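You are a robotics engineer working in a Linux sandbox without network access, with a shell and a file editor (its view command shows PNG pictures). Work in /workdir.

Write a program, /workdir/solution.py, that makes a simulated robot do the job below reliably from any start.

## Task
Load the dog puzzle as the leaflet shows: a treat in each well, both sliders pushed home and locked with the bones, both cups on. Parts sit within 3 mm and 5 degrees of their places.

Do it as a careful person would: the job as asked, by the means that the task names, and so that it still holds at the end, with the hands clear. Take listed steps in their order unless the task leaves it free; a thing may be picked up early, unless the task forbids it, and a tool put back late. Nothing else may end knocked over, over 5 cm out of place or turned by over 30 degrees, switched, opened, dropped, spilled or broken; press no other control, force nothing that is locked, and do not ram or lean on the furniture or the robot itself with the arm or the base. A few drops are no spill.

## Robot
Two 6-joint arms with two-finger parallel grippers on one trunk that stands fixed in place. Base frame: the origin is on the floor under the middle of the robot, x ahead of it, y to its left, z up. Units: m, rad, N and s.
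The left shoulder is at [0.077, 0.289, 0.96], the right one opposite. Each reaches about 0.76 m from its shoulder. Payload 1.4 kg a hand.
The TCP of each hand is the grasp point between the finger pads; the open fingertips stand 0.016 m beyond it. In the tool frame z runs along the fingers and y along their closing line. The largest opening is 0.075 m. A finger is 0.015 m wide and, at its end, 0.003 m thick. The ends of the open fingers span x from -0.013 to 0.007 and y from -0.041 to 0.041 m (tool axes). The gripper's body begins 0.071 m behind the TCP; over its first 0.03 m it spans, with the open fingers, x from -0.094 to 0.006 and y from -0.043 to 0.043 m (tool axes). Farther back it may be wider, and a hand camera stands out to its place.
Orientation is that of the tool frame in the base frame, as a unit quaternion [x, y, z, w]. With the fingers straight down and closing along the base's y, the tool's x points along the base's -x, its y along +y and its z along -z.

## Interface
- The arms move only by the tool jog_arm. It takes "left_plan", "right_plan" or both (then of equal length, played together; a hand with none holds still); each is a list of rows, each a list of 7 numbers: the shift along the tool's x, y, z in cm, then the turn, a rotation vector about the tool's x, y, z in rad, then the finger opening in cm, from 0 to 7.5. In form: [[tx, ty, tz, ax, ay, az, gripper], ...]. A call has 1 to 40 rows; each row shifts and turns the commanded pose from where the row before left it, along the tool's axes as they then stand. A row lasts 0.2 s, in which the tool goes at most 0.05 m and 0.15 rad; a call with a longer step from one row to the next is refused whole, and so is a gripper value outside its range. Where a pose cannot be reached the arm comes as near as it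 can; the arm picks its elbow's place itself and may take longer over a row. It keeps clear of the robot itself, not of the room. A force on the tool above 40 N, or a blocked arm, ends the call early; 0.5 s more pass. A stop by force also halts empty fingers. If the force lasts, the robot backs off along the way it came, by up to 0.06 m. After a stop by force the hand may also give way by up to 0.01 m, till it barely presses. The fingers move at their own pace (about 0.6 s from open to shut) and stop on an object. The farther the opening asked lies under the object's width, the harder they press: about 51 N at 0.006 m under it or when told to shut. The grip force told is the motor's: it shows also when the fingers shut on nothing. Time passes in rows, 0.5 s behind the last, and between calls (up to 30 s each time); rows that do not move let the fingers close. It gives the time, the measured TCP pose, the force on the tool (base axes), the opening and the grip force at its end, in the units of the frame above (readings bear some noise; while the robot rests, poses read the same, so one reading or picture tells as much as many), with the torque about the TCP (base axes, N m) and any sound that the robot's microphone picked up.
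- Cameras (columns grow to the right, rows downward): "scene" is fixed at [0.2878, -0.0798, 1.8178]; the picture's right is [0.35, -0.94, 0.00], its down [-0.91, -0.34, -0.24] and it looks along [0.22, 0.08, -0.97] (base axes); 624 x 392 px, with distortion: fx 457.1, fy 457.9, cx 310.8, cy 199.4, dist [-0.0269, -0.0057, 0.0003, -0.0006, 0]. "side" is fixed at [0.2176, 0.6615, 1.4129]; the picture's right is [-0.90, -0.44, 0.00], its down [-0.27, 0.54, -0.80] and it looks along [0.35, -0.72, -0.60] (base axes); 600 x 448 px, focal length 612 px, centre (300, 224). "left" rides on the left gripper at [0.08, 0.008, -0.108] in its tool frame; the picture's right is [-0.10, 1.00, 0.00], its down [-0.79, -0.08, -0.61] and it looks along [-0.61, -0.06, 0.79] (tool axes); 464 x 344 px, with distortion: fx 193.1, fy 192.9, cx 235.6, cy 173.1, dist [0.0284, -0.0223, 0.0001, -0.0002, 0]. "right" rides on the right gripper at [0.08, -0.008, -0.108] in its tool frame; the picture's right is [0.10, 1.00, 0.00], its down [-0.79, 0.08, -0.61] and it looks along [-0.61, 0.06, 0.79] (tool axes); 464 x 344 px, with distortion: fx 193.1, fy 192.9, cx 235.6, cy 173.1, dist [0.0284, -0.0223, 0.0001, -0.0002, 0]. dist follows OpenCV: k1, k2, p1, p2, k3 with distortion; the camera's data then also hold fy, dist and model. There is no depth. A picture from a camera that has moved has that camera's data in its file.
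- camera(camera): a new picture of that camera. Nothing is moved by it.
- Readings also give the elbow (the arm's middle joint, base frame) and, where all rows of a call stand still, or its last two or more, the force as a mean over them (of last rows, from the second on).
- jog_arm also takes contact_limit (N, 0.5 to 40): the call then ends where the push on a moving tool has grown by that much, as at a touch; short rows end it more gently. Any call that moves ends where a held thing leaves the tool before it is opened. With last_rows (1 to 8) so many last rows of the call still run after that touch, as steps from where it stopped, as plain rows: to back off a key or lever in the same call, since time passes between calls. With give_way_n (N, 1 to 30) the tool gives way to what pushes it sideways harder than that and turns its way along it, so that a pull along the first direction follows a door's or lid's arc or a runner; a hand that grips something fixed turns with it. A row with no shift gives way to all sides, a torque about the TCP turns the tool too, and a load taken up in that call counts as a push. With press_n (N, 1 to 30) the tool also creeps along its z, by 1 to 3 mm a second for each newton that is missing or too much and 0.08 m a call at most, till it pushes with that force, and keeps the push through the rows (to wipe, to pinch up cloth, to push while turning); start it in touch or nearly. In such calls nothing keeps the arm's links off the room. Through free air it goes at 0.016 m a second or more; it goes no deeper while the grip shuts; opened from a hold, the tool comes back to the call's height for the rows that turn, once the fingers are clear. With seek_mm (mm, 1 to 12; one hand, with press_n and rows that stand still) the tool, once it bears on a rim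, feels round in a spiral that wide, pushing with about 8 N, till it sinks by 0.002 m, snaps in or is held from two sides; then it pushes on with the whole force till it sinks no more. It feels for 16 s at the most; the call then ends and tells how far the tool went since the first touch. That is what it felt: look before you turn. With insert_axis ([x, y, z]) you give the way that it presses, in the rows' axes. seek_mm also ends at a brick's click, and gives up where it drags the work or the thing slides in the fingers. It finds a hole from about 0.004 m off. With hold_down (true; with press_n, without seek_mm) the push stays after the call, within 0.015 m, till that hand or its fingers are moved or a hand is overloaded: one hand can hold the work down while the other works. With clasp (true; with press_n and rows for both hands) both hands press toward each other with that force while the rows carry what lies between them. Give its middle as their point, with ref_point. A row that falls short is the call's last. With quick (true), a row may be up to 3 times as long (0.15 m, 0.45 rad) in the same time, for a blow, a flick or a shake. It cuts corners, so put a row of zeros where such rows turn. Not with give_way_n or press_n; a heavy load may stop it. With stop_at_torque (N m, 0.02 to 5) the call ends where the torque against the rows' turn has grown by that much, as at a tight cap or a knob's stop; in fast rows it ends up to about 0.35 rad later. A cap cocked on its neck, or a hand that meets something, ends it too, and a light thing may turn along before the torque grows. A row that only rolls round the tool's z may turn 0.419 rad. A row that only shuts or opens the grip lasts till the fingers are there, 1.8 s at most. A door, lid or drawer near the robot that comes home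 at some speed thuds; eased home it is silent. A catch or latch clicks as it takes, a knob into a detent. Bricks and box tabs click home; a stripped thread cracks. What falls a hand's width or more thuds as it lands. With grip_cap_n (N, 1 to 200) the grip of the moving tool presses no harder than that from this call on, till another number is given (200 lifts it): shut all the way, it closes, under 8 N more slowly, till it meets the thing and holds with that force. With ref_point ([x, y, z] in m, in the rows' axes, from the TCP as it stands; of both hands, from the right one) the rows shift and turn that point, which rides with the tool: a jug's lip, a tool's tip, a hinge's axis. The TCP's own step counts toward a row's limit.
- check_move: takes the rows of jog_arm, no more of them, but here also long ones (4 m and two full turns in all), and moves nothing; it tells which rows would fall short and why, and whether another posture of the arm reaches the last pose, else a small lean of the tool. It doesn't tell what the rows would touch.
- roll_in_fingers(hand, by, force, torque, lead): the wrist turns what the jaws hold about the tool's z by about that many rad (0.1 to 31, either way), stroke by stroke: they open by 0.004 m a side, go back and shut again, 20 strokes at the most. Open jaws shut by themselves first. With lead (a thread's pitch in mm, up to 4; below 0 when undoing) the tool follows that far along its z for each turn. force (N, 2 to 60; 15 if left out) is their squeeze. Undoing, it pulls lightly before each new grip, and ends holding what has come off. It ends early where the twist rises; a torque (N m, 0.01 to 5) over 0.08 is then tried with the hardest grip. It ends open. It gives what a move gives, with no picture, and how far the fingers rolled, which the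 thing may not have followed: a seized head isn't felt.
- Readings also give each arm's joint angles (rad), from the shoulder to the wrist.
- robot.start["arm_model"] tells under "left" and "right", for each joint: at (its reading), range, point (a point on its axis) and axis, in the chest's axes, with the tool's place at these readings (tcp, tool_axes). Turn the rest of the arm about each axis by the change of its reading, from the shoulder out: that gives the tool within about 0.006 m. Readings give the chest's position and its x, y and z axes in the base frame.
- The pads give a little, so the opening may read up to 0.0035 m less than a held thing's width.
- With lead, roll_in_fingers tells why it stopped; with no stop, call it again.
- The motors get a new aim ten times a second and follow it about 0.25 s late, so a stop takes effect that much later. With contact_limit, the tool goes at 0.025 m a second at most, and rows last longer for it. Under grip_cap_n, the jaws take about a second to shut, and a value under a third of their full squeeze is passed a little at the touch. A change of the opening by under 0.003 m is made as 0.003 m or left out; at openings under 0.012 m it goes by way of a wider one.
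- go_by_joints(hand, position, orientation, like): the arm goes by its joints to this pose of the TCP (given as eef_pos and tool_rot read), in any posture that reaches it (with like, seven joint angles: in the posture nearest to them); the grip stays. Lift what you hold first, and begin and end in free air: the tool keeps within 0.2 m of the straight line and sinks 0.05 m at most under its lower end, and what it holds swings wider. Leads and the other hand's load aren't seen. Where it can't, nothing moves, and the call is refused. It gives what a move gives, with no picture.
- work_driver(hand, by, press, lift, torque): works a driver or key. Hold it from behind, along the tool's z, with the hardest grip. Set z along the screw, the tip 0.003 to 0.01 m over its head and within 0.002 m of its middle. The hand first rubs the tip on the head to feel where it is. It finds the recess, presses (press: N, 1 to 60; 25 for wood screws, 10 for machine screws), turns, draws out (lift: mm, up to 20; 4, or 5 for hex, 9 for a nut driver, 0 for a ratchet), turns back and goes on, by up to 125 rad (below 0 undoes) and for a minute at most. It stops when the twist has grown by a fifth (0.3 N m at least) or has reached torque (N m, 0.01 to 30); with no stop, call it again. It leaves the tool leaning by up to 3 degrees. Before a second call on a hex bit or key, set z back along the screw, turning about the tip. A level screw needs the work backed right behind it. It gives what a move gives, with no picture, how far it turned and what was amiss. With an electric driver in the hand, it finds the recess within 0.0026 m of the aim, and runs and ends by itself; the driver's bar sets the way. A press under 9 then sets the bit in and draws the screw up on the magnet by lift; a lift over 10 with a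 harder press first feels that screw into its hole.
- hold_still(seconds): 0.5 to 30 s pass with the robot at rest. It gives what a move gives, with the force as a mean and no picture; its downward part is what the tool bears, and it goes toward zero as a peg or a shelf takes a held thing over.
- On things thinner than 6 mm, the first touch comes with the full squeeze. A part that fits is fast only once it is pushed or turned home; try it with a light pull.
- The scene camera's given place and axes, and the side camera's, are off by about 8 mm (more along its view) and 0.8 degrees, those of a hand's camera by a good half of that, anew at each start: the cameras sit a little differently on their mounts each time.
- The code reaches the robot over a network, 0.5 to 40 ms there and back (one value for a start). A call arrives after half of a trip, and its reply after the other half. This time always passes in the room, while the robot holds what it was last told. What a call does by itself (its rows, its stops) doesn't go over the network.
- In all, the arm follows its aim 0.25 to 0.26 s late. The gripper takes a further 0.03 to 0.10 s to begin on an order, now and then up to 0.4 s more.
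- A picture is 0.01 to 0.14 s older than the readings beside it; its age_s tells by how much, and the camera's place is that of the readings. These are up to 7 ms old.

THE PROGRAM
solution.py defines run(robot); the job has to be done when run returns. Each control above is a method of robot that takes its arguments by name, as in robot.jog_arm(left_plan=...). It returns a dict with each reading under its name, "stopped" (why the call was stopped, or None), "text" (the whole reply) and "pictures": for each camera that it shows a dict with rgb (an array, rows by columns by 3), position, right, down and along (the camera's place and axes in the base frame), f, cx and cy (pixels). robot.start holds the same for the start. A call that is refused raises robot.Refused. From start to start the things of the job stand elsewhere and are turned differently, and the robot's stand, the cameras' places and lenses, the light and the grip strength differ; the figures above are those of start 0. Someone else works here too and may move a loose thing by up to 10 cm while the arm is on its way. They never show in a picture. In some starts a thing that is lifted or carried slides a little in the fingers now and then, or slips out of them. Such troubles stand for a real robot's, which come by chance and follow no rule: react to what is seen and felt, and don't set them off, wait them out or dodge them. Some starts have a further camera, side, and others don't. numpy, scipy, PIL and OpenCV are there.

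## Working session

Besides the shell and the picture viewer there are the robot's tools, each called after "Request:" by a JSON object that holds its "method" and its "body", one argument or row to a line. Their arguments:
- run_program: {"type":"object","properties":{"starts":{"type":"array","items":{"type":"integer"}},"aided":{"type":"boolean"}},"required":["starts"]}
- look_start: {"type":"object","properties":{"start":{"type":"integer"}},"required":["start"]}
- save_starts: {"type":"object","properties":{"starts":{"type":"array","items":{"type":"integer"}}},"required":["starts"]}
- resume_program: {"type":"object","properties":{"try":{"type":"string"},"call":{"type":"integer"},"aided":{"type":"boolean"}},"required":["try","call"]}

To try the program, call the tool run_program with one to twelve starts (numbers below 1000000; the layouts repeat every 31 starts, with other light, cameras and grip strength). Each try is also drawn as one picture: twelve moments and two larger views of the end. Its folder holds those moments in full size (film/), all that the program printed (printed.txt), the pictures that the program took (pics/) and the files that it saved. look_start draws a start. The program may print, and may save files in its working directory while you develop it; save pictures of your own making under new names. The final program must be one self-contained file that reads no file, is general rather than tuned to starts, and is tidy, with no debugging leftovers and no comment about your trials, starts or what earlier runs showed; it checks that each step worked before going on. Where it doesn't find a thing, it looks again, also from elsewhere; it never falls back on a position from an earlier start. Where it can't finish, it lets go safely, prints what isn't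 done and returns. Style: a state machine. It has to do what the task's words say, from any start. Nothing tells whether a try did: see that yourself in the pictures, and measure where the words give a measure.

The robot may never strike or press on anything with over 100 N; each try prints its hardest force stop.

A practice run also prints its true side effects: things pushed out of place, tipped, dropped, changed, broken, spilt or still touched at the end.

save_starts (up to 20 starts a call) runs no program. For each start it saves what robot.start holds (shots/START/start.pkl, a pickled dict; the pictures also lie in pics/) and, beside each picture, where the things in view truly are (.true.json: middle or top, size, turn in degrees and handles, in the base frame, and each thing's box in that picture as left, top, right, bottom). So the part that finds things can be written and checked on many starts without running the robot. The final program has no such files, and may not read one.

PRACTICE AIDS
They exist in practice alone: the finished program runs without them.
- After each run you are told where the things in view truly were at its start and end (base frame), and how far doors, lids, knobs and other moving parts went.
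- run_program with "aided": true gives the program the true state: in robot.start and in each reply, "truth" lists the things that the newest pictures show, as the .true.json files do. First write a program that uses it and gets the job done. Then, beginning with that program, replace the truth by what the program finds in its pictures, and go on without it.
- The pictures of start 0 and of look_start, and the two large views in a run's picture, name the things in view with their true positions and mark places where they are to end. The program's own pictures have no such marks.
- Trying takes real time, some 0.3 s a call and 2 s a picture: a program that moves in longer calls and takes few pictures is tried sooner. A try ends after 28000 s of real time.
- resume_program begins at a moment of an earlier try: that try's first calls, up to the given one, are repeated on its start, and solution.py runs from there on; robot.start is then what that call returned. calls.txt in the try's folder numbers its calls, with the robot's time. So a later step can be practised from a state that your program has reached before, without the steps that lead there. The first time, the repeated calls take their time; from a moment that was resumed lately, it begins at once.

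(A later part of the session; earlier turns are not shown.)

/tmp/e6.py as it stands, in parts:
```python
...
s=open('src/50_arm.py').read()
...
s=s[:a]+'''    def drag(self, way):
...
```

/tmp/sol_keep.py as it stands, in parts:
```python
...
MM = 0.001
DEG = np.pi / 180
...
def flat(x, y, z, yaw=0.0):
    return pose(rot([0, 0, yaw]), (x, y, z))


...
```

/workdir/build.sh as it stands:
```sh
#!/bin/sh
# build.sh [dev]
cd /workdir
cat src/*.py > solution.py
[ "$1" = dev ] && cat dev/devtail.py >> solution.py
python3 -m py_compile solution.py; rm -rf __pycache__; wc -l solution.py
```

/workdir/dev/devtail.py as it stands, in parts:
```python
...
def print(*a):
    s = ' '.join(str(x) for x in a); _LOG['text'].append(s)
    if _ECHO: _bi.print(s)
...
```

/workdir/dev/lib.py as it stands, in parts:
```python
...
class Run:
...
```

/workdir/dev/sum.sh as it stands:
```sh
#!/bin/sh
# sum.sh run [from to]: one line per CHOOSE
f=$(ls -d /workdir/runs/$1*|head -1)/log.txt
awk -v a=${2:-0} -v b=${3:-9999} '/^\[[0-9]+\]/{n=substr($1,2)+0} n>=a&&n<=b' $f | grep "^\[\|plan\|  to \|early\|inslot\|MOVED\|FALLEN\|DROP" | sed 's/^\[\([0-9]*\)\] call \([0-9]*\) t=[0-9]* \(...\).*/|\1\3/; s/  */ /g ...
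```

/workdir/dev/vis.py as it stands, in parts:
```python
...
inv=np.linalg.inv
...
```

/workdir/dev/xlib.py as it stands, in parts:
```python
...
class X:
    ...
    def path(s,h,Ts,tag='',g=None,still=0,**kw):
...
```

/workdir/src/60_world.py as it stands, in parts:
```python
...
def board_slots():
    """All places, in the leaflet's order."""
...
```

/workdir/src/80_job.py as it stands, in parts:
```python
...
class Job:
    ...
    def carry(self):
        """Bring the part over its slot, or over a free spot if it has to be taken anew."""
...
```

```bash
cd /workdir/dev; cat h4.py; python3 h4.py 023 2>&1 | cut -c1-220; for r in 93 66; do sh sum.sh 023_start$r; done
```

```text
from lib import *
np.set_printoptions(precision=1)
for n in sys.argv[1:]:
    R=Run(n); S=R.L['states']; N=[s[1] for s in S]
    for k in range(len(S)-2):
        if N[k]!='centre': continue
        j=R.job(k); j1=R.job(k+1); j2=R.job(k+2); sl=j.slot; s2=next(s for s in j2.world.slots if s.name==sl.name)
        if s2.part is None or 'channel' not in sl.name: continue
        w=unit((sl.home-sl.part)[:3,3]*(1,1,0)); h=j1.arm.side; B=j1.belief.board()
        I=[i for i in range(S[k][0],S[k+1][0]) if R.calls[i][0]=='jog_arm']
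        g=max(i for i in I if 'grip_cap_n' in R.calls[i][1]); I=[i for i in I if i>g][1:-1]
        T=[inv(B)@j1.arm.pose(joints=U(R.calls[i][2],h)) for i in I]
        tip=np.array([5,0,16])*MM; P=[(carry(t,tip)-sl.home[:3,3])/MM for t in T]
        gap=[board_distance(carry(t,SHUT_HAND)).min()/MM for t in T]
        print(f"need {gap_between(sl.home,sl.part)/MM:.1f} got {(s2.part-sl.part)[:3,3]@w/MM:.1f} t{slant_of(T[0])/DEG:.0f}",' '.join(f"({p@w:.1f} z{p[2]:.1f} g{g:.0f} F{(B[:3,:3]@w)@R.calls[i][2][h+'_force']:.0f},{R.calls[i][2][h+'_force'][2]:.0f})" for p,g,i in zip(P,gap,I)))
need 3.5 got 1.7 t7 (-1.2 z10.7 g3 F-0,1) (-0.9 z10.3 g3 F-4,3) (1.1 z12.0 g3 F-5,0) (3.6 z11.5 g2 F-7,2) (4.4 z11.1 g3 F-2,0)
need 3.0 got 3.1 t7 (-4.2 z10.2 g4 F1,2) (-2.8 z10.1 g5 F-1,3) (-2.2 z10.2 g4 F-1,3) (-1.9 z10.2 g4 F-2,2) (0.1 z10.0 g5 F-1,2) (1.4 z10.5 g6 F0,1)
|0SUR|1CAL BOARD MOVED 14 BOARD MOVED 4 BOARD MOVED 4|2SUR
3CHO 4.2 L treat [482.4 -40] t21 y-40 w 23 |4APP 3.5 L treat [481.3 -38.7] t21 y-40 w 23 |5GRA LIF CAR to R treat in cup well|8INS REL
10CHO|11INS m0.58 [0 0 0 -2.6 2.8 0 ] True|12CEN|13INS m0.51 [0 0 0 -0.3 2.1 0 ] True|14CEN|15INS m0.92 [0 0 0 0.5 -1.1 0 ] True
16CHO 5.8 R treat [474.5 -151.3] t7 y30 w 23 |17APP 5.2 R treat [475.7 -154.3] t7 y30 w 23 |18GRA LIF CAR to [360 0] SET REL
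23CHO 2.5 L treat [361. 1.9 740 ] t-0 y-50 w 23 |24APP 1.7 L treat [361.1 2. 740 ] t-0 y-50 w 23 |25GRA LIF CAR to L treat in cup well|28INS REL
30CHO|31INS m0.80 [0 0 0 2.2 1.5 0 ] True|32CEN|33INS m0.53 [0 0 0 -0.6 0.7 0 ] True
34CHO 5.4 L treat [423.8 -20.6 740 ] t21 y0 w 23 |35APP 6.5 L treat [424.3 -21. 740 ] t21 y0 w 23 |36GRA LIF CAR to L treat in channel well|39INS REL
41CHO|42INS m0.57 [0 0 0 -0.8 5. 0 ] True|43CEN|44INS m0.75 [0 0 0 0.5 -0.4 0 ] True
45CHO 7.8 R treat [483.9 -111.6] t7 y-10 w 23 |46APP 7.4 R treat [483.8 -113.] t7 y-10 w 23 |47GRA LIF CAR to [380 -100] SET REL
52CHO 4.5 L treat [379.1 -99.6 740 ] t21 y-50 w 23 |53APP 4.0 L treat [380 -98.5 740 ] t21 y-50 w 23 |54GRA LIF CAR to R treat in channel well|57INS REL
59CHO|60INS m0.57 [0 0 0 -0.9 -2.7 0 ] True|61CEN|62INS m0.65 [0 0 0 0.3 -0.3 0 ] True
63CHO|64FIN

|0SUR|1CAL BOARD MOVED 6 BOARD MOVED 4|2SUR
3CHO 2.8 L treat [407.2 11.2] t-0 y0 w 23 |4APP 2.4 L treat [406. 11.3] t-0 y0 w 23 |5GRA LIF CAR to R treat in cup well|8INS REL
10CHO|11INS m0.95 [0 0 0 3.8 -1.1 0 ] True|12CEN|13INS m0.80 [0 0 0 -1.4 0.5 0 ] True
14CHO 3.1 L treat [447.1 -17.] t14 y-30 w 23 |15APP 2.5 L treat [447.4 -16.7] t14 y-30 w 23 |16GRA LIF CAR to [340 0] SET REL
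21CHO 1.9 L treat [340.9 -0.7 740 ] t7 y-50 w 23 |22APP 1.9 L treat [341.4 0.1 740 ] t7 y-50 w 23 |23GRA LIF CAR to L treat in cup well|26INS REL
28CHO|29INS m0.86 [0 0 0 -3.4 -4.3 0 ] True|30CEN|31INS m0.96 [0 0 0 -1.8 -1.5 0 ] True|32CEN|33INS m0.97 [0 0 0 0.7 -0.1 0 ] True
34CHO 4.6 L treat [375.2 -63.1 740 ] t7 y-0 w 23 |35APP 3.7 L treat [373.6 -62.7 740 ] t7 y-0 w 23 |36GRA LIF CAR to [340 0] SET REL
41CHO 2.2 L treat [339.2 0.3 740 ] t-0 y-50 w 23 |42APP 2.1 L treat [340 -0.3 740 ] t-0 y-50 w 23 |43GRA LIF CAR to [360 80] SET REL
48CHO 2.0 L treat [360.6 79.3 740 ] t-0 y-30 w 23 |49APP 2.2 L treat [360.9 79.5 740 ] t-0 y-30 w 23 |50GRA LIF CAR to L treat in channel well|53INS REL
55CHO|56INS m0.73 [0 0 0 -3.4 -0.8 0 ] True|57CEN|58INS m0.85 [0 0 0 -1.8 -0.5 0 ] True
59CHO 5.3 L treat [427.7 -118.6] t21 y-50 w 23 |60APP 4.3 L treat [426.6 -117.3] t21 y-50 w 23 |61GRA LIF CAR to [340 0] SET REL
66CHO 2.3 L treat [341.6 -0.2 740 ] t-0 y-50 w 23 |67APP 2.1 L treat [341.7 -0.7 740 ] t-0 y-50 w 23 |68GRA LIF CAR to R treat in channel well|71INS REL
73CHO|74INS m0.63 [0 0 0 -0.7 3. 0 ] True|75CEN|76INS m0.73 [0 0 0 -1.1 -0.3 0 ] True
77CHO|78FIN
```

```bash
cd /workdir; ./build.sh dev; grep -n "^_SKIP\|^_OFF\|^_DROP\|^_RESUME" solution.py; cat src/10_geometry.py | head -60; df -h /workdir | tail -1; du -sh runs
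```

```text
2324 solution.py
2270:_DROP = {}
2292:_OFF = 0
2300:_RESUME = None
2301:_SKIP = ()
from collections import Counter
from contextlib import suppress
from dataclasses import dataclass
from enum import Enum, auto
from itertools import product

import cv2
import numpy as np
from numpy.linalg import inv, norm
from scipy.spatial import ConvexHull
from scipy.spatial.transform import Rotation

MM = 0.001
DEG = np.pi / 180
UP = np.array([0.0, 0.0, 1.0])
TABLE_Z = 0.740


# ---------------------------------------------------------------- geometry

def rot(vector):
    return cv2.Rodrigues(np.array(vector, float))[0]


def rotvec(matrix):
    return Rotation.from_matrix(matrix).as_rotvec()


def about(axis, angle):
    """Rotations about the x, y or z axis (0, 1, 2), one for each angle."""
    out = np.zeros(np.shape(angle) + (3, 3))
    a, b = (axis + 1) % 3, (axis + 2) % 3
    out[..., axis, axis] = 1
    out[..., a, a] = out[..., b, b] = np.cos(angle)
    out[..., b, a], out[..., a, b] = np.sin(angle), -np.sin(angle)
    return out


def pose(matrix=np.eye(3), place=(0, 0, 0)):
    out = np.zeros(np.shape(matrix)[:-2] + (4, 4))
    out[..., :3, :3], out[..., :3, 3], out[..., 3, 3] = matrix, place, 1
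    return out


def shift(*place):
    return pose(place=np.ravel(place))


def flat(x, y, z, yaw=0.0):
    return pose(rot([0, 0, yaw]), (x, y, z))


def from_twist(twist):
    """A pose from (rotation vector, shift)."""
    return pose(rot(twist[:3]), twist[3:])


def to_twist(frame):
    return np.r_[rotvec(frame[:3, :3]), frame[:3, 3]]

/dev/vda        252G  2.4G   79G   3% /
803M	runs
```

Request:
{"method": "run_program", "body": {
  "starts": [124,125,126,127,128,129,130,131,132,133,134,135],
  "aided": true
}}

```text
start 124: the program ran to its end; ended at 1026 s after 490 calls; force stops 0; side effects: none; picture: runs/024_start124/film.png
truly, at the start (base frame, m): dog puzzle board middle [0.526, 0.186, 0.757], turned -93.0 degrees; liver treat middle [0.487, -0.042, 0.75], turned 102.0 degrees; liver treat middle [0.489, -0.114, 0.75], turned 125.0 degrees; liver treat middle [0.481, -0.156, 0.75], turned -90.0 degrees; liver treat middle [0.428, -0.023, 0.746], turned 163.0 degrees; puzzle slider middle [0.549, -0.062, 0.757], turned -90.0 degrees; puzzle cup middle [0.621, -0.07, 0.766], turned -90.0 degrees; locking bone middle [0.537, -0.13, 0.765], turned -90.0 degrees; puzzle slider middle [0.549, -0.198, 0.757], turned -90.0 degrees; puzzle cup middle [0.721, -0.206, 0.762], turned -168.0 degrees; locking bone middle [0.682, -0.132, 0.761], turned -96.0 degrees; puzzle parts tray middle [0.555, -0.13, 0.746], turned -90.0 degrees
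truly, at the end (base frame, m): dog puzzle board middle [0.526, 0.186, 0.757], turned -93.0 degrees; liver treat middle [0.483, 0.276, 0.766], turned 138.0 degrees; liver treat middle [0.568, 0.07, 0.755], turned -173.0 degrees; liver treat middle [0.577, 0.295, 0.755], turned 17.0 degrees; liver treat middle [0.473, 0.1, 0.766], turned 141.0 degrees; puzzle slider middle [0.565, 0.07, 0.777], turned -93.0 degrees; puzzle cup middle [0.474, 0.101, 0.79], turned -63.0 degrees; locking bone middle [0.575, 0.257, 0.77], turned 87.0 degrees; puzzle slider middle [0.578, 0.296, 0.777], turned 87.0 degrees; puzzle cup middle [0.482, 0.275, 0.79], turned -91.0 degrees; locking bone middle [0.568, 0.11, 0.77], turned 87.0 degrees; small yellow t-shirt middle [0.612, 0.541, 0.774], its own corners (two of the hem, then the upper outer ends) [[0.612, 0.472, 0.742], [0.612, 0.529, 0.741], [0.706, 0.57, 0.741], [0.53, 0.482, 0.745]], the middle of its top edge [0.617, 0.632, 0.741], 21% lying open
The puzzle is loaded.
END truth OK t1 t1 t1 t3 s0/0 s1/0 b1/0 b0/0 c1/0 c1/0
END cpu 88s clock 1026.0 calls 490 pics 140

start 125: the program ran to its end; ended at 854 s after 427 calls; force stops 0; side effects: none; picture: runs/024_start125/film.png
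truly, at the start (base frame, m): dog puzzle board middle [0.467, 0.189, 0.757], turned -98.0 degrees; liver treat middle [0.45, -0.039, 0.75], turned -110.0 degrees; liver treat middle [0.431, -0.104, 0.75], turned -90.0 degrees; liver treat middle [0.411, -0.147, 0.75], turned 27.0 degrees; liver treat middle [0.351, -0.072, 0.746], turned 84.0 degrees; puzzle slider middle [0.499, -0.062, 0.757], turned -90.0 degrees; puzzle cup middle [0.571, -0.07, 0.766], turned -90.0 degrees; locking bone middle [0.487, -0.13, 0.765], turned -90.0 degrees; puzzle slider middle [0.499, -0.198, 0.757], turned -90.0 degrees; puzzle cup middle [0.661, -0.198, 0.762], turned -11.0 degrees; locking bone middle [0.639, -0.126, 0.761], turned 115.0 degrees; puzzle parts tray middle [0.505, -0.13, 0.746], turned -90.0 degrees
truly, at the end (base frame, m): dog puzzle board middle [0.467, 0.189, 0.757], turned -98.0 degrees; liver treat middle [0.498, 0.072, 0.755], turned -98.0 degrees; liver treat middle [0.527, 0.295, 0.755], turned -37.0 degrees; liver treat middle [0.431, 0.283, 0.766], turned 139.0 degrees; liver treat middle [0.408, 0.109, 0.766], turned 96.0 degrees; puzzle slider middle [0.498, 0.071, 0.777], turned -98.0 degrees; puzzle cup middle [0.408, 0.109, 0.79], turned -67.0 degrees; locking bone middle [0.523, 0.256, 0.77], turned 82.0 degrees; puzzle slider middle [0.528, 0.295, 0.777], turned 82.0 degrees; puzzle cup middle [0.43, 0.284, 0.79], turned 82.0 degrees; locking bone middle [0.502, 0.111, 0.77], turned -97.0 degrees; small yellow t-shirt middle [0.562, 0.541, 0.774], its own corners (two of the hem, then the upper outer ends) [[0.562, 0.472, 0.742], [0.562, 0.529, 0.741], [0.656, 0.57, 0.741], [0.48, 0.482, 0.745]], the middle of its top edge [0.567, 0.632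, 0.741], 21% lying open; puzzle parts tray middle [0.505, -0.13, 0.746], turned -90.0 degrees
grasp ended early: the treat is not between the fingers
The puzzle is loaded.
END truth OK t1 t1 t2 t1 s1/0 s1/0 b1/0 b1/1 c2/0 c1/0
END cpu 65s clock 854.5 calls 427 pics 122

start 126: the program ran to its end; ended at 781 s after 401 calls; force stops 0; side effects: none; picture: runs/024_start126/film.png
truly, at the start (base frame, m): dog puzzle board middle [0.481, 0.286, 0.757], turned -90.0 degrees; liver treat middle [0.431, 0.048, 0.75], turned -90.0 degrees; liver treat middle [0.431, -0.004, 0.75], turned -90.0 degrees; liver treat middle [0.431, -0.056, 0.75], turned -90.0 degrees; liver treat middle [0.31, 0.021, 0.746], turned 49.0 degrees; puzzle slider middle [0.499, 0.038, 0.757], turned -90.0 degrees; puzzle cup middle [0.571, 0.03, 0.766], turned -90.0 degrees; locking bone middle [0.487, -0.03, 0.765], turned -90.0 degrees; puzzle slider middle [0.499, -0.098, 0.757], turned -90.0 degrees; puzzle cup middle [0.571, -0.09, 0.766], turned -90.0 degrees; locking bone middle [0.664, -0.103, 0.761], turned 126.0 degrees; puzzle parts tray middle [0.505, -0.03, 0.746], turned -90.0 degrees
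truly, at the end (base frame, m): dog puzzle board middle [0.481, 0.286, 0.757], turned -90.0 degrees; liver treat middle [0.432, 0.198, 0.766], turned -111.0 degrees; liver treat middle [0.528, 0.399, 0.755], turned -71.0 degrees; liver treat middle [0.527, 0.174, 0.755], turned -81.0 degrees; liver treat middle [0.433, 0.375, 0.766], turned 108.0 degrees; puzzle slider middle [0.527, 0.173, 0.777], turned -90.0 degrees; puzzle cup middle [0.434, 0.373, 0.79], turned -51.0 degrees; locking bone middle [0.527, 0.212, 0.77], turned -90.0 degrees; puzzle slider middle [0.527, 0.399, 0.777], turned 90.0 degrees; puzzle cup middle [0.433, 0.199, 0.79], turned -21.0 degrees; locking bone middle [0.528, 0.36, 0.77], turned -90.0 degrees; small yellow t-shirt middle [0.562, 0.641, 0.774], its own corners (two of the hem, then the upper outer ends) [[0.562, 0.572, 0.742], [0.562, 0.629, 0.741], [0.656, 0.67, 0.741], [0.48, 0.582, 0.745]], the middle of its top edge [0.567, 0.732, 0.741], 21% lying open
grasp ended early: the slider is not between the fingers
The puzzle is loaded.
END truth OK t1 t1 t1 t0 s0/0 s0/0 b1/0 b0/0 c1/0 c1/0
END cpu 59s clock 781.3 calls 401 pics 122

start 127: the program ran to its end; ended at 823 s after 403 calls; force stops 0; side effects: none; picture: runs/024_start127/film.png
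truly, at the start (base frame, m): dog puzzle board middle [0.464, 0.188, 0.757], turned -86.0 degrees; liver treat middle [0.406, -0.06, 0.75], turned 157.0 degrees; liver treat middle [0.431, -0.104, 0.75], turned -90.0 degrees; liver treat middle [0.431, -0.156, 0.75], turned -90.0 degrees; liver treat middle [0.449, -0.237, 0.75], turned -165.0 degrees; puzzle slider middle [0.499, -0.062, 0.757], turned -90.0 degrees; puzzle cup middle [0.571, -0.07, 0.766], turned -90.0 degrees; locking bone middle [0.493, -0.135, 0.765], turned -37.0 degrees; puzzle slider middle [0.499, -0.198, 0.757], turned -90.0 degrees; puzzle cup middle [0.667, -0.199, 0.762], turned -178.0 degrees; locking bone middle [0.58, -0.212, 0.765], turned -64.0 degrees; puzzle parts tray middle [0.505, -0.13, 0.746], turned -90.0 degrees
truly, at the end (base frame, m): dog puzzle board middle [0.465, 0.188, 0.757], turned -86.0 degrees; liver treat middle [0.412, 0.272, 0.766], turned 150.0 degrees; liver treat middle [0.518, 0.079, 0.755], turned -65.0 degrees; liver treat middle [0.503, 0.302, 0.755], turned -5.0 degrees; liver treat middle [0.422, 0.096, 0.766], turned 150.0 degrees; puzzle slider middle [0.519, 0.078, 0.777], turned -86.0 degrees; puzzle cup middle [0.422, 0.097, 0.79], turned -65.0 degrees; locking bone middle [0.506, 0.264, 0.77], turned -86.0 degrees; puzzle slider middle [0.502, 0.303, 0.777], turned 94.0 degrees; puzzle cup middle [0.41, 0.271, 0.79], turned -94.0 degrees; locking bone middle [0.515, 0.118, 0.77], turned 94.0 degrees; small yellow t-shirt middle [0.562, 0.541, 0.774], its own corners (two of the hem, then the upper outer ends) [[0.562, 0.472, 0.742], [0.562, 0.529, 0.741], [0.656, 0.57, 0.741], [0.48, 0.482, 0.745]], the middle of its top edge [0.567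, 0.632, 0.741], 21% lying open; puzzle parts tray middle [0.505, -0.13, 0.746], turned -90.0 degrees
The puzzle is loaded.
END truth OK t1 t1 t1 t1 s1/0 s1/0 b1/0 b1/0 c2/0 c1/0
END cpu 59s clock 822.5 calls 403 pics 117

start 128: the program ran to its end; ended at 806 s after 418 calls; force stops 0; side effects: none; picture: runs/024_start128/film.png
truly, at the start (base frame, m): dog puzzle board middle [0.422, 0.229, 0.757], turned 168.0 degrees; liver treat middle [0.407, 0.009, 0.75], turned 79.0 degrees; liver treat middle [0.448, -0.02, 0.75], turned 58.0 degrees; liver treat middle [0.428, -0.121, 0.75], turned -110.0 degrees; liver treat middle [0.374, -0.065, 0.746], turned 28.0 degrees; puzzle slider middle [0.499, -0.012, 0.757], turned -90.0 degrees; puzzle cup middle [0.571, -0.02, 0.766], turned -90.0 degrees; locking bone middle [0.487, -0.08, 0.765], turned -90.0 degrees; puzzle slider middle [0.499, -0.148, 0.757], turned -90.0 degrees; puzzle cup middle [0.571, -0.14, 0.766], turned -90.0 degrees; locking bone middle [0.56, -0.08, 0.765], turned -90.0 degrees; puzzle parts tray middle [0.505, -0.08, 0.746], turned -90.0 degrees
truly, at the end (base frame, m): dog puzzle board middle [0.493, 0.212, 0.757], turned 167.0 degrees; liver treat middle [0.417, 0.278, 0.766], turned 77.0 degrees; liver treat middle [0.373, 0.193, 0.755], turned 15.0 degrees; liver treat middle [0.592, 0.141, 0.755], turned -132.0 degrees; liver treat middle [0.589, 0.241, 0.766], turned 25.0 degrees; puzzle slider middle [0.593, 0.143, 0.777], turned -13.0 degrees; puzzle cup middle [0.591, 0.241, 0.79], turned -62.0 degrees; locking bone middle [0.411, 0.183, 0.77], turned -12.0 degrees; puzzle slider middle [0.373, 0.192, 0.777], turned -13.0 degrees; puzzle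 cup middle [0.417, 0.278, 0.79], turned -12.0 degrees; locking bone middle [0.554, 0.151, 0.77], turned -12.0 degrees; small yellow t-shirt middle [0.562, 0.591, 0.774], its own corners (two of the hem, then the upper outer ends) [[0.562, 0.522, 0.742], [0.562, 0.579, 0.741], [0.656, 0.62, 0.741], [0.48, 0.532, 0.745]], the middle of its top edge [0.567, 0.682, 0.741], 21% lying open
The puzzle is loaded.
END truth OK t1 t1 t2 t1 s1/0 s1/0 b0/1 b1/1 c2/0 c1/0
END cpu 64s clock 806.3 calls 418 pics 121

start 129: the program ran to its end; ended at 880 s after 435 calls; force stops 0; side effects: none; picture: runs/024_start129/film.png
truly, at the start (base frame, m): dog puzzle board middle [0.49, 0.235, 0.757], turned -90.0 degrees; liver treat middle [0.431, -0.002, 0.75], turned -90.0 degrees; liver treat middle [0.431, -0.054, 0.75], turned -90.0 degrees; liver treat middle [0.405, -0.094, 0.75], turned -57.0 degrees; liver treat middle [0.31, -0.204, 0.746], turned 22.0 degrees; puzzle slider middle [0.486, -0.008, 0.757], turned -87.0 degrees; puzzle cup middle [0.571, -0.02, 0.766], turned -90.0 degrees; locking bone middle [0.487, -0.08, 0.765], turned -90.0 degrees; puzzle slider middle [0.499, -0.148, 0.757], turned -90.0 degrees; puzzle cup middle [0.677, -0.149, 0.762], turned -178.0 degrees; locking bone middle [0.562, -0.148, 0.765], turned -135.0 degrees; puzzle parts tray middle [0.505, -0.08, 0.746], turned -90.0 degrees
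truly, at the end (base frame, m): dog puzzle board middle [0.49, 0.235, 0.757], turned -90.0 degrees; liver treat middle [0.442, 0.324, 0.766], turned -50.0 degrees; liver treat middle [0.443, 0.147, 0.766], turned -70.0 degrees; liver treat middle [0.535, 0.348, 0.755], turned -58.0 degrees; liver treat middle [0.536, 0.124, 0.755], turned 132.0 degrees; puzzle slider middle [0.537, 0.122, 0.777], turned -90.0 degrees; puzzle cup middle [0.443, 0.148, 0.79], turned -70.0 degrees; locking bone middle [0.536, 0.309, 0.77], turned 90.0 degrees; puzzle slider middle [0.537, 0.348, 0.777], turned 90.0 degrees; puzzle cup middle [0.442, 0.323, 0.79], turned -89.0 degrees; locking bone middle [0.536, 0.162, 0.77], turned -90.0 degrees; small yellow t-shirt middle [0.562, 0.591, 0.774], its own corners (two of the hem, then the upper outer ends) [[0.562, 0.522, 0.742], [0.562, 0.579, 0.741], [0.656, 0.62, 0.741], [0.48, 0.532, 0.745]], the middle of its top edge [0.567, 0.682, 0.741], 21% lying open
The puzzle is loaded.
END truth OK t1 t1 t1 t1 s1/0 s1/0 b0/0 b1/0 c0/0 c2/0
END cpu 58s clock 880.0 calls 435 pics 121

start 130: the program ran to its end; ended at 886 s after 461 calls; force stops 0; side effects: none; picture: runs/024_start130/film.png
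truly, at the start (base frame, m): dog puzzle board middle [0.433, 0.183, 0.757], turned 99.0 degrees; liver treat middle [0.431, -0.052, 0.75], turned -90.0 degrees; liver treat middle [0.431, -0.104, 0.75], turned -90.0 degrees; liver treat middle [0.431, -0.156, 0.75], turned -90.0 degrees; liver treat middle [0.334, -0.07, 0.746], turned -74.0 degrees; puzzle slider middle [0.499, -0.062, 0.757], turned -90.0 degrees; puzzle cup middle [0.571, -0.07, 0.766], turned -90.0 degrees; locking bone middle [0.487, -0.13, 0.765], turned -90.0 degrees; puzzle slider middle [0.499, -0.198, 0.757], turned -90.0 degrees; puzzle cup middle [0.571, -0.19, 0.766], turned -90.0 degrees; locking bone middle [0.641, -0.098, 0.761], turned -55.0 degrees; puzzle parts tray middle [0.505, -0.13, 0.746], turned -90.0 degrees
truly, at the end (base frame, m): dog puzzle board middle [0.351, 0.219, 0.757], turned 102.0 degrees; liver treat middle [0.284, 0.319, 0.755], turned -48.0 degrees; liver treat middle [0.417, 0.142, 0.766], turned 11.0 degrees; liver treat middle [0.329, 0.1, 0.755], turned -109.0 degrees; liver treat middle [0.381, 0.314, 0.766], turned -32.0 degrees; puzzle slider middle [0.284, 0.321, 0.777], turned -78.0 degrees; puzzle cup middle [0.38, 0.314, 0.79], turned -39.0 degrees; locking bone middle [0.321, 0.138, 0.77], turned -78.0 degrees; puzzle slider middle [0.328, 0.099, 0.777], turned -78.0 degrees; puzzle cup middle [0.417, 0.142, 0.79], turned -49.0 degrees; locking bone middle [0.291, 0.282, 0.77], turned 102.0 degrees; small yellow t-shirt middle [0.562, 0.541, 0.774], its own corners (two of the hem, then the upper outer ends) [[0.562, 0.472, 0.742], [0.562, 0.529, 0.741], [0.656, 0.57, 0.741], [0.48, 0.482, 0.745]], the middle of its top edge [0.567, 0.632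, 0.741], 21% lying open; puzzle parts tray middle [0.505, -0.13, 0.746], turned -90.0 degrees
The puzzle is loaded.
END truth OK t2 t1 t1 t0 s1/0 s2/0 b1/0 b1/0 c1/0 c1/0
END cpu 77s clock 886.3 calls 461 pics 133

start 131: the program ran to its end; ended at 1074 s after 544 calls; force stops 0; side effects: none; picture: runs/024_start131/film.png
truly, at the start (base frame, m): dog puzzle board middle [0.481, 0.191, 0.757], turned 0.0 degrees; liver treat middle [0.431, -0.052, 0.75], turned -90.0 degrees; liver treat middle [0.431, -0.104, 0.75], turned -90.0 degrees; liver treat middle [0.431, -0.156, 0.75], turned -90.0 degrees; liver treat middle [0.374, -0.032, 0.746], turned -49.0 degrees; puzzle slider middle [0.499, -0.062, 0.757], turned -90.0 degrees; puzzle cup middle [0.571, -0.07, 0.766], turned -90.0 degrees; locking bone middle [0.487, -0.13, 0.765], turned -90.0 degrees; puzzle slider middle [0.499, -0.198, 0.757], turned -90.0 degrees; puzzle cup middle [0.576, -0.146, 0.766], turned -2.0 degrees; locking bone middle [0.638, -0.127, 0.761], turned -65.0 degrees; puzzle parts tray middle [0.505, -0.13, 0.746], turned -90.0 degrees
truly, at the end (base frame, m): dog puzzle board middle [0.481, 0.191, 0.757], turned 0.0 degrees; liver treat middle [0.37, 0.237, 0.755], turned -91.0 degrees; liver treat middle [0.568, 0.142, 0.766], turned -171.0 degrees; liver treat middle [0.594, 0.237, 0.755], turned -111.0 degrees; liver treat middle [0.392, 0.144, 0.766], turned -80.0 degrees; puzzle slider middle [0.594, 0.236, 0.777], turned 0.0 degrees; puzzle cup middle [0.569, 0.142, 0.79], turned -31.0 degrees; locking bone middle [0.408, 0.238, 0.77], turned 0.0 degrees; puzzle slider middle [0.368, 0.238, 0.777], turned 0.0 degrees; puzzle cup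 middle [0.394, 0.144, 0.79], turned 39.0 degrees; locking bone middle [0.555, 0.236, 0.77], turned -1.0 degrees; small yellow t-shirt middle [0.562, 0.541, 0.774], its own corners (two of the hem, then the upper outer ends) [[0.562, 0.472, 0.742], [0.562, 0.529, 0.741], [0.656, 0.57, 0.741], [0.48, 0.482, 0.745]], the middle of its top edge [0.567, 0.632, 0.741], 21% lying open; puzzle parts tray middle [0.505, -0.13, 0.746], turned -90.0 degrees
grasp ended early: the treat is not between the fingers
grasp ended early: the bone is not between the fingers
The puzzle is loaded.
END truth OK t2 t1 t1 t1 s1/0 s1/0 b1/0 b1/-1 c2/0 c1/0
END cpu 97s clock 1074.2 calls 544 pics 158

start 132: the program ran to its end; ended at 766 s after 380 calls; force stops 0; side effects: none; picture: runs/024_start132/film.png
truly, at the start (base frame, m): dog puzzle board middle [0.473, 0.136, 0.757], turned -88.0 degrees; liver treat middle [0.431, -0.102, 0.75], turned -90.0 degrees; liver treat middle [0.431, -0.154, 0.75], turned -90.0 degrees; liver treat middle [0.431, -0.206, 0.75], turned -90.0 degrees; liver treat middle [0.307, -0.093, 0.746], turned -87.0 degrees; puzzle slider middle [0.499, -0.112, 0.757], turned -90.0 degrees; puzzle cup middle [0.571, -0.12, 0.766], turned -90.0 degrees; locking bone middle [0.487, -0.18, 0.765], turned -90.0 degrees; puzzle slider middle [0.499, -0.248, 0.757], turned -90.0 degrees; puzzle cup middle [0.562, -0.249, 0.766], turned 5.0 degrees; locking bone middle [0.643, -0.158, 0.761], turned 111.0 degrees; puzzle parts tray middle [0.505, -0.18, 0.746], turned -90.0 degrees
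truly, at the end (base frame, m): dog puzzle board middle [0.473, 0.136, 0.757], turned -88.0 degrees; liver treat middle [0.515, 0.249, 0.755], turned -50.0 degrees; liver treat middle [0.429, 0.048, 0.766], turned -68.0 degrees; liver treat middle [0.524, 0.026, 0.755], turned -77.0 degrees; liver treat middle [0.423, 0.223, 0.766], turned -101.0 degrees; puzzle slider middle [0.522, 0.025, 0.777], turned -88.0 degrees; puzzle cup middle [0.423, 0.222, 0.79], turned -58.0 degrees; locking bone middle [0.517, 0.211, 0.77], turned -88.0 degrees; puzzle slider middle [0.516, 0.25, 0.777], turned -88.0 degrees; puzzle cup middle [0.427, 0.047, 0.79], turned 27.0 degrees; locking bone middle [0.521, 0.064, 0.77], turned 92.0 degrees; small yellow t-shirt middle [0.562, 0.491, 0.774], its own corners (two of the hem, then the upper outer ends) [[0.562, 0.422, 0.742], [0.562, 0.479, 0.741], [0.656, 0.52, 0.741], [0.48, 0.432, 0.745]], the middle of its top edge [0.567, 0.582, 0.741], 21% lying open; puzzle parts tray middle [0.505, -0.18, 0.746], turned -90.0 degrees
insert ended early: stopped in row 8 (left hand): the held thing left the tool; the commanded pose is now the measured one
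The puzzle is loaded.
END truth OK t1 t2 t1 t1 s1/0 s1/0 b1/0 b1/0 c1/0 c1/0
END cpu 51s clock 765.8 calls 380 pics 112

start 133: the program ran to its end; ended at 846 s after 426 calls; force stops 0; side effects: none; picture: runs/024_start133/film.png
truly, at the start (base frame, m): dog puzzle board middle [0.478, 0.088, 0.757], turned -84.0 degrees; liver treat middle [0.432, -0.164, 0.75], turned 73.0 degrees; liver treat middle [0.431, -0.204, 0.75], turned -90.0 degrees; liver treat middle [0.422, -0.265, 0.75], turned -72.0 degrees; liver treat middle [0.346, -0.23, 0.746], turned 173.0 degrees; puzzle slider middle [0.499, -0.162, 0.757], turned -90.0 degrees; puzzle cup middle [0.666, -0.305, 0.762], turned 126.0 degrees; locking bone middle [0.487, -0.23, 0.765], turned -90.0 degrees; puzzle slider middle [0.499, -0.298, 0.757], turned -90.0 degrees; puzzle cup middle [0.571, -0.29, 0.766], turned -90.0 degrees; locking bone middle [0.599, -0.206, 0.765], turned 159.0 degrees; puzzle parts tray middle [0.505, -0.23, 0.746], turned -90.0 degrees
truly, at the end (base frame, m): dog puzzle board middle [0.478, 0.088, 0.757], turned -84.0 degrees; liver treat middle [0.511, 0.203, 0.755], turned 108.0 degrees; liver treat middle [0.537, -0.017, 0.755], turned -74.0 degrees; liver treat middle [0.439, -0.005, 0.766], turned -6.0 degrees; liver treat middle [0.421, 0.169, 0.766], turned -121.0 degrees; puzzle slider middle [0.511, 0.205, 0.777], turned -84.0 degrees; puzzle cup middle [0.421, 0.171, 0.79], turned -147.0 degrees; locking bone middle [0.532, 0.02, 0.77], turned -84.0 degrees; puzzle slider middle [0.535, -0.019, 0.777], turned -84.0 degrees; puzzle cup middle [0.441, -0.006, 0.79], turned -24.0 degrees; locking bone middle [0.515, 0.166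, 0.77], turned -83.0 degrees; small yellow t-shirt middle [0.562, 0.441, 0.774], its own corners (two of the hem, then the upper outer ends) [[0.562, 0.372, 0.742], [0.562, 0.429, 0.741], [0.656, 0.47, 0.741], [0.48, 0.382, 0.745]], the middle of its top edge [0.567, 0.532, 0.741], 21% lying open; puzzle parts tray middle [0.505, -0.23, 0.746], turned -90.0 degrees
The puzzle is loaded.
END truth OK t1 t1 t2 t2 s1/0 s1/0 b1/1 b1/0 c1/0 c2/0
END cpu 66s clock 846.4 calls 426 pics 124

start 134: the program ran to its end; ended at 732 s after 389 calls; force stops 0; side effects: none; picture: runs/024_start134/film.png
truly, at the start (base frame, m): dog puzzle board middle [0.49, 0.285, 0.757], turned -90.0 degrees; liver treat middle [0.444, 0.049, 0.75], turned -148.0 degrees; liver treat middle [0.431, -0.004, 0.75], turned -90.0 degrees; liver treat middle [0.431, -0.056, 0.75], turned -90.0 degrees; liver treat middle [0.322, -0.065, 0.746], turned 119.0 degrees; puzzle slider middle [0.499, 0.038, 0.757], turned -90.0 degrees; puzzle cup middle [0.587, 0.044, 0.766], turned 145.0 degrees; locking bone middle [0.487, -0.03, 0.765], turned -90.0 degrees; puzzle slider middle [0.499, -0.098, 0.757], turned -90.0 degrees; puzzle cup middle [0.571, -0.09, 0.766], turned -90.0 degrees; locking bone middle [0.674, -0.065, 0.761], turned 108.0 degrees; puzzle parts tray middle [0.505, -0.03, 0.746], turned -90.0 degrees
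truly, at the end (base frame, m): dog puzzle board middle [0.49, 0.285, 0.757], turned -90.0 degrees; liver treat middle [0.443, 0.372, 0.766], turned -159.0 degrees; liver treat middle [0.441, 0.197, 0.766], turned -114.0 degrees; liver treat middle [0.536, 0.397, 0.755], turned -60.0 degrees; liver treat middle [0.535, 0.173, 0.755], turned 99.0 degrees; puzzle slider middle [0.537, 0.172, 0.777], turned -90.0 degrees; puzzle cup middle [0.443, 0.374, 0.79], turned -176.0 degrees; locking bone middle [0.536, 0.359, 0.77], turned -89.0 degrees; puzzle slider middle [0.536, 0.398, 0.777], turned -90.0 degrees; puzzle cup middle [0.441, 0.197, 0.79], turned -30.0 degrees; locking bone middle [0.536, 0.211, 0.77], turned 89.0 degrees; small yellow t-shirt middle [0.562, 0.641, 0.774], its own corners (two of the hem, then the upper outer ends) [[0.562, 0.572, 0.742], [0.562, 0.629, 0.741], [0.656, 0.67, 0.741], [0.48, 0.582, 0.745]], the middle of its top edge [0.567, 0.732, 0.741], 21% lying open
The puzzle is loaded.
END truth OK t1 t1 t0 t1 s0/0 s1/0 b1/1 b0/-1 c2/0 c1/0
END cpu 55s clock 732.2 calls 389 pics 112

start 135: the program ran to its end; ended at 923 s after 457 calls; force stops 0; side effects: none; picture: runs/024_start135/film.png
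truly, at the start (base frame, m): dog puzzle board middle [0.472, 0.188, 0.757], turned -87.0 degrees; liver treat middle [0.413, -0.039, 0.75], turned 132.0 degrees; liver treat middle [0.412, -0.11, 0.75], turned 108.0 degrees; liver treat middle [0.431, -0.156, 0.75], turned -90.0 degrees; liver treat middle [0.299, -0.184, 0.746], turned -79.0 degrees; puzzle slider middle [0.499, -0.062, 0.757], turned -90.0 degrees; puzzle cup middle [0.571, -0.07, 0.766], turned -90.0 degrees; locking bone middle [0.525, -0.129, 0.765], turned -173.0 degrees; puzzle slider middle [0.499, -0.198, 0.757], turned -90.0 degrees; puzzle cup middle [0.659, -0.209, 0.762], turned -126.0 degrees; locking bone middle [0.634, -0.096, 0.761], turned -173.0 degrees; puzzle parts tray middle [0.505, -0.13, 0.746], turned -90.0 degrees
truly, at the end (base frame, m): dog puzzle board middle [0.472, 0.188, 0.757], turned -87.0 degrees; liver treat middle [0.427, 0.097, 0.766], turned 114.0 degrees; puzzle slider middle [0.524, 0.077, 0.777], turned -87.0 degrees; puzzle cup middle [0.429, 0.099, 0.79], turned -68.0 degrees; locking bone middle [0.514, 0.264, 0.77], turned -88.0 degrees; puzzle slider middle [0.512, 0.303, 0.777], turned 93.0 degrees; puzzle cup middle [0.42, 0.274, 0.79], turned -53.0 degrees; locking bone middle [0.521, 0.117, 0.77], turned -87.0 degrees; small yellow t-shirt middle [0.562, 0.541, 0.774], its own corners (two of the hem, then the upper outer ends) [[0.562, 0.472, 0.742], [0.562, 0.529, 0.741], [0.656, 0.57, 0.741], [0.48, 0.482, 0.745]], the middle of its top edge [0.567, 0.632, 0.741], 21% lying open; puzzle parts tray middle [0.505, -0.13, 0.746], turned -90.0 degrees
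The puzzle is loaded.
END truth OK t2 t0 t1 t1 s0/0 s1/0 b0/-1 b1/0 c1/0 c1/0
END cpu 69s clock 922.7 calls 457 pics 130
```

```bash
cd /workdir; cd dev; cat > m1.py <<'E'
from lib import *
np.set_printoptions(precision=0, suppress=True)
# when did board / tray move, and how low was the hand in between
for d in sorted(glob.glob('/workdir/runs/'+sys.argv[1]+'*')):
    R=Run(os.path.basename(d)); last={}
    for i,(n,k,o) in enumerate(R.calls):
        for t in o.get('truth') or []:
            if 'board' in t['name'] or 'tray' in t['name']:
                c=np.array(t['centre']); p=last.get(t['name'])
                if p is not None and norm(c-p[1])>0.0025:
                    Z=[min(R.calls[j][2][h+'_eef_pos'][2] for h in ('left','right')) for j in range(p[0],i+1)]
                    st=[s[1] for s in R.L['states'] if s[0]<=i][-1]
                    print(os.path.basename(d),t['name'],'calls',p[0],i,st,'moved',(c-p[1])*1000,'lowest TCP z',min(Z))
                last[t['name']]=(i,c)
E
python3 m1.py 024
sh sum.sh 024_start132 | grep -n early; grep -n "inslot.*treat" ../runs/024_start124/log.txt
```

```text
100:    inslot left treat in cup well m0.82 [ 0.  -0.   0.  -0.1  0.7  0. ] seats True slant 19
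169:    inslot right treat in cup well m0.77 [ 0.   0.  -0.  -0.3 -0.6 -0. ] seats True slant 6
240:    inslot left treat in channel well m0.81 [-0.  -0.   0.  -0.1 -0.5 -0. ] seats True slant 6
312:    inslot right treat in channel well m0.90 [-0.  -0.  -0.   0.8  1.4 -0. ] seats True slant 6Traceback (most recent call last):
  File "/workdir/dev/m1.py", line 11, in <module>
    Z=[min(R.calls[j][2][h+'_eef_pos'][2] for h in ('left','right')) for j in range(p[0],i+1)]
       ~~~^^^^^^^^^^^^^^^^^^^^^^^^^^^^^^^^^^^^^^^^^^^^^^^^^^^^^^^^^^
  File "/workdir/dev/m1.py", line 11, in <genexpr>
    Z=[min(R.calls[j][2][h+'_eef_pos'][2] for h in ('left','right')) for j in range(p[0],i+1)]
           ~~~~~~~~~~~~~^^^^^^^^^^^^^^
KeyError: 'left_eef_pos'
```

```bash
cd /workdir/dev; cat > m2.py <<'E'
from lib import *
np.set_printoptions(precision=1, suppress=True)
# history of the true offset of each treat in its well
for d in sorted(glob.glob('/workdir/runs/'+sys.argv[1]+'*')):
    R=Run(os.path.basename(d)); H={}
    for i,(n,k,o) in enumerate(R.calls):
        TT=o.get('truth') or []; bb=next((t for t in TT if 'board' in t['name']),None)
        for t in TT:
            if bb and 'treat' in t['name'] and t['centre'][2]<.77:
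                loc=carry(inv(flat(*bb['centre'][:2],.774,bb['yaw']*DEG)),t['centre'])
                for s,sl in enumerate(board_slots()[:4]):
                    e=(loc-sl.home[:3,3])[:2]/MM
                    if norm(e)<12:
                        h=H.setdefault(s,[])
                        if not h or norm(h[-1][1]-e)>.5: h.append((i,e))
    print(os.path.basename(d),' | '.join(' '.join(f'{i}:{e}' for i,e in H[s]) for s in sorted(H)))
E
python3 m2.py 024
```

```text
024_start124 144:[ 0.5 -0.8] | 183:[1.6 2. ] | 71:[0.3 0.5] | 108:[ 0.8 -0.2]
024_start125 88:[-1.3 -1.3] | 66:[-0.5  1. ] | 143:[ 0.2 -3.5] 154:[ 0.1 -2.5] 155:[-0.  -1.5] 159:[-0.2 -0.5] | 47:[-0.5  0.9]
024_start126 111:[-1.  1.] | 135:[-0.  0.] | 55:[-1.1  0.2] | 75:[ 0.1 -0.8]
024_start127 123:[1.  0.9] 217:[ 0.9 -0.1] | 86:[0.5 0.3] 217:[ 0.4 -0.7] | 67:[0.4 1.2] | 144:[ 0.9 -0.1] 217:[ 0.9 -1.1]
024_start128 150:[-0.4  0.9] | 77:[-1.1 -1.9] 87:[-1.3 -0.9] 88:[ 0.7 -0.5] | 129:[ 0.9 -1.7] | 59:[1. 1.]
024_start129 124:[-1. -1.] | 163:[1. 2.] 172:[1. 3.] 174:[1. 2.] 176:[-0.  1.] 179:[-1.  0.] | 48:[-1.1  0.2] | 82:[0.1 1.2]
024_start130 212:[0.2 0.3] | 144:[-0.3 -1.3] | 179:[-1.3 -1.3] 191:[-1.1 -0.3] | 88:[-1.2 -0.9]
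024_start131 130:[ 1. -0.] | 194:[-2. -2.] 198:[-0. -0.] 204:[-1. -2.] 207:[ 1. -0.] | 76:[ 0.9 -0.8] 85:[-0.1 -0.8] 87:[-0.1  0.2] 90:[-0.1  1.2] 91:[-1.1  1.2] | 171:[-0.9 -0.8]
024_start132 103:[ 0.5 -0.1] | 136:[-0.3  1.1] | 54:[-0.8  1.3] | 85:[-1.5  1.2]
024_start133 145:[ 1.1 -1.2] | 165:[-0.4  1.6] 170:[-1.4  1.7] | 109:[ 1.4 -0. ] | 71:[ 0.5 -0.3]
024_start134 117:[-0.  0.] | 137:[-0. -1.] | 51:[0.9 1.2] | 69:[0.1 2.2] 79:[0.1 1.2] 81:[ 0.1 -0.8]
024_start135 138:[0.3 0.9] | 166:[-0.7 -4.8] 175:[-0.6 -3.8] 176:[ 0.5 -1.8] 177:[ 0.5 -0.8] | 100:[ 0.2 -0.3] | 63:[ 0.6 -1.5]
```

```bash
cd /workdir/dev; sed -i "s/Z=\[min(R.calls\[j\]\[2\]\[h+'_eef_pos'\]\[2\] for h in ('left','right')) for j in range(p\[0\],i+1)\]/Z=[R.calls[j][2].get(h+'_eef_pos',[0,0,9])[2] for h in ('left','right') for j in range(p[0],i+1)]/" m1.py; python3 m1.py 024; grep -n -B14 -A30 "insert ended early" ../runs/024_start132/log.txt | cut -c1-170
```

```text
024_start128 dog puzzle board calls 33 34 approach moved [ 71. -17.   0.] lowest TCP z 0.8302
024_start130 dog puzzle board calls 33 34 approach moved [-82.  36.   0.] lowest TCP z 0.8307
52-[6] call 48 t=112 LIFT
53-    move l to [294.5 -93.9 823.5] err [-0.8  0.6 -0.4] 0.15deg F [0.6, -0.4, -0.3] op 20.9
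54-    pic 49 no board
55-    held 56 m0.93 n1 [-0.   0.1 -0.  -0.2 -0.   0.1]
56-[7] call 50 t=114 CARRY
57-    move l to [409.6 225.8 820.6] err [ 0.4 -1.1 -0.2] 0.10deg F [-1.0, 0.3, 0.0] op 20.9
58-    pic 51 board 430 0.85 jump 0.15deg 0.7mm
59-    held 39 m0.59 n1 [ 0. -0.  0.  0. -0. -0.]
60-    to left treat in cup well
61-[8] call 52 t=120 INSERT
62-    move l to [410.  225.9 786.5] err [-0.8  0.   0.3] 0.36deg F [-0.2, 0.6, 0.4] op 20.9
63-    pic 53 board 327 0.85 jump 0.23deg 0.9mm
64-    held 40 m0.63 n1 [-0.  -0.  -0.  -0.   0.2 -0. ] off [-0.3  0.5  0.1 -1.8 -0.  -0.4]
65-  !! stopped stopped in row 8 (left hand): the held thing left the tool; the commanded pose is now the measured one
66:insert ended early: stopped in row 8 (left hand): the held thing left the tool; the commanded pose is now the measured one
67-[9] call 55 t=125 RECOVER
68-[10] call 55 t=125 SEARCH
69-    move l to [410.4 226.1 823. ] err [-0.2 -0.1 -1.9] 0.26deg F [0.2, -0.2, -0.8] op 0.0
70-    move l to [442.8 220.5 877.1] err [ 0.7 -0.4  0.3] 0.12deg F [-2.0, 0.8, -0.3] op 74.5
71-    pic 58 board 583 0.93 jump 0.22deg 0.4mm
72-    track treat [408.9 226. ] ok 43 m0.80 n1 [ 2.4 -0.3  0. ] tilt 0.0
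73-[11] call 59 t=130 CHOOSE
74-[12] call 59 t=130 INSPECT
75-    move l to [458.7 217.4 831.7] err [0.5 1.9 0.7] 0.29deg F [-1.0, 0.2, 0.5] op 74.5
76-    pic 60 board 556 0.93 jump 0.19deg 0.8mm
77-    inslot left treat in cup well m0.94 [ 0.   0.   0.  -0.2  0.3 -0. ] seats True slant 5
78-[13] call 61 t=133 CHOOSE
79-    plan 3.1 right treat [ 420. -152.  744.] tilt 14 yaw 20 w 23 
80-[14] call 61 t=133 APPROACH
81-    move l to [272.  434.3 957.2] err [0.4 0.6 0.8] 0.37deg F [0.7, 0.0, -0.9] op 74.5
82-    move r to [ 415.6 -153.6  829.6] err [-0.4 -0.6 -0. ] 0.50deg F [-1.8, -1.4, 1.0] op 74.9
83-    pic 63 board 365 0.83 jump 0.34deg 3.0mm
84-    track slider [ 487.2 -244.8] ok 151 m0.84 n1 [ 0.2 -1.6 -0. ] tilt 0.0
85-    track slider [ 487.2 -108.8] ok 139 m0.82 n1 [ 0.2 -1.  -0. ] tilt 0.0
86-    track bone [ 476. -176.] ok 93 m0.65 n1 [-1.5 -2.3 -0. ] tilt 0.0
87-    track treat [ 418.9 -100.1] ok 65 m0.81 n1 [-0.1 -0.2  0. ] tilt 0.0
88-    track treat [ 420.  -203.2] ok 75 m0.83 n1 [-1.2 -0.9 -0. ] tilt 0.0
89-    track treat [ 420. -152.] ok 68 m0.84 n1 [-1.3 -0.4 -0. ] tilt 0.0
90-    plan 2.5 right treat [ 418.7 -152.4  744. ] tilt 14 yaw 20 w 23 
91-[15] call 64 t=144 GRASP
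92-    grip 34.0 -> 33.8 F 0.2
93-    move r to [ 414.3 -154.   762.5] err [ 0.2 -1.7  0.4] 0.17deg F [-3.8, -1.6, 0.6] op 33.8
94-    pic 66 board 240 0.71 jump 0.11deg 0.8mm
95-    track treat [ 418.7 -152.4] ok 63 m0.67 n1 [-0.5  1.  -0. ] tilt 0.0
96-    move r to [ 413.7 -153.   762.4] err [-0.1  0.3 -0.3] 0.14deg F [-0.5, 0.0, -0.1] op 33.8
```

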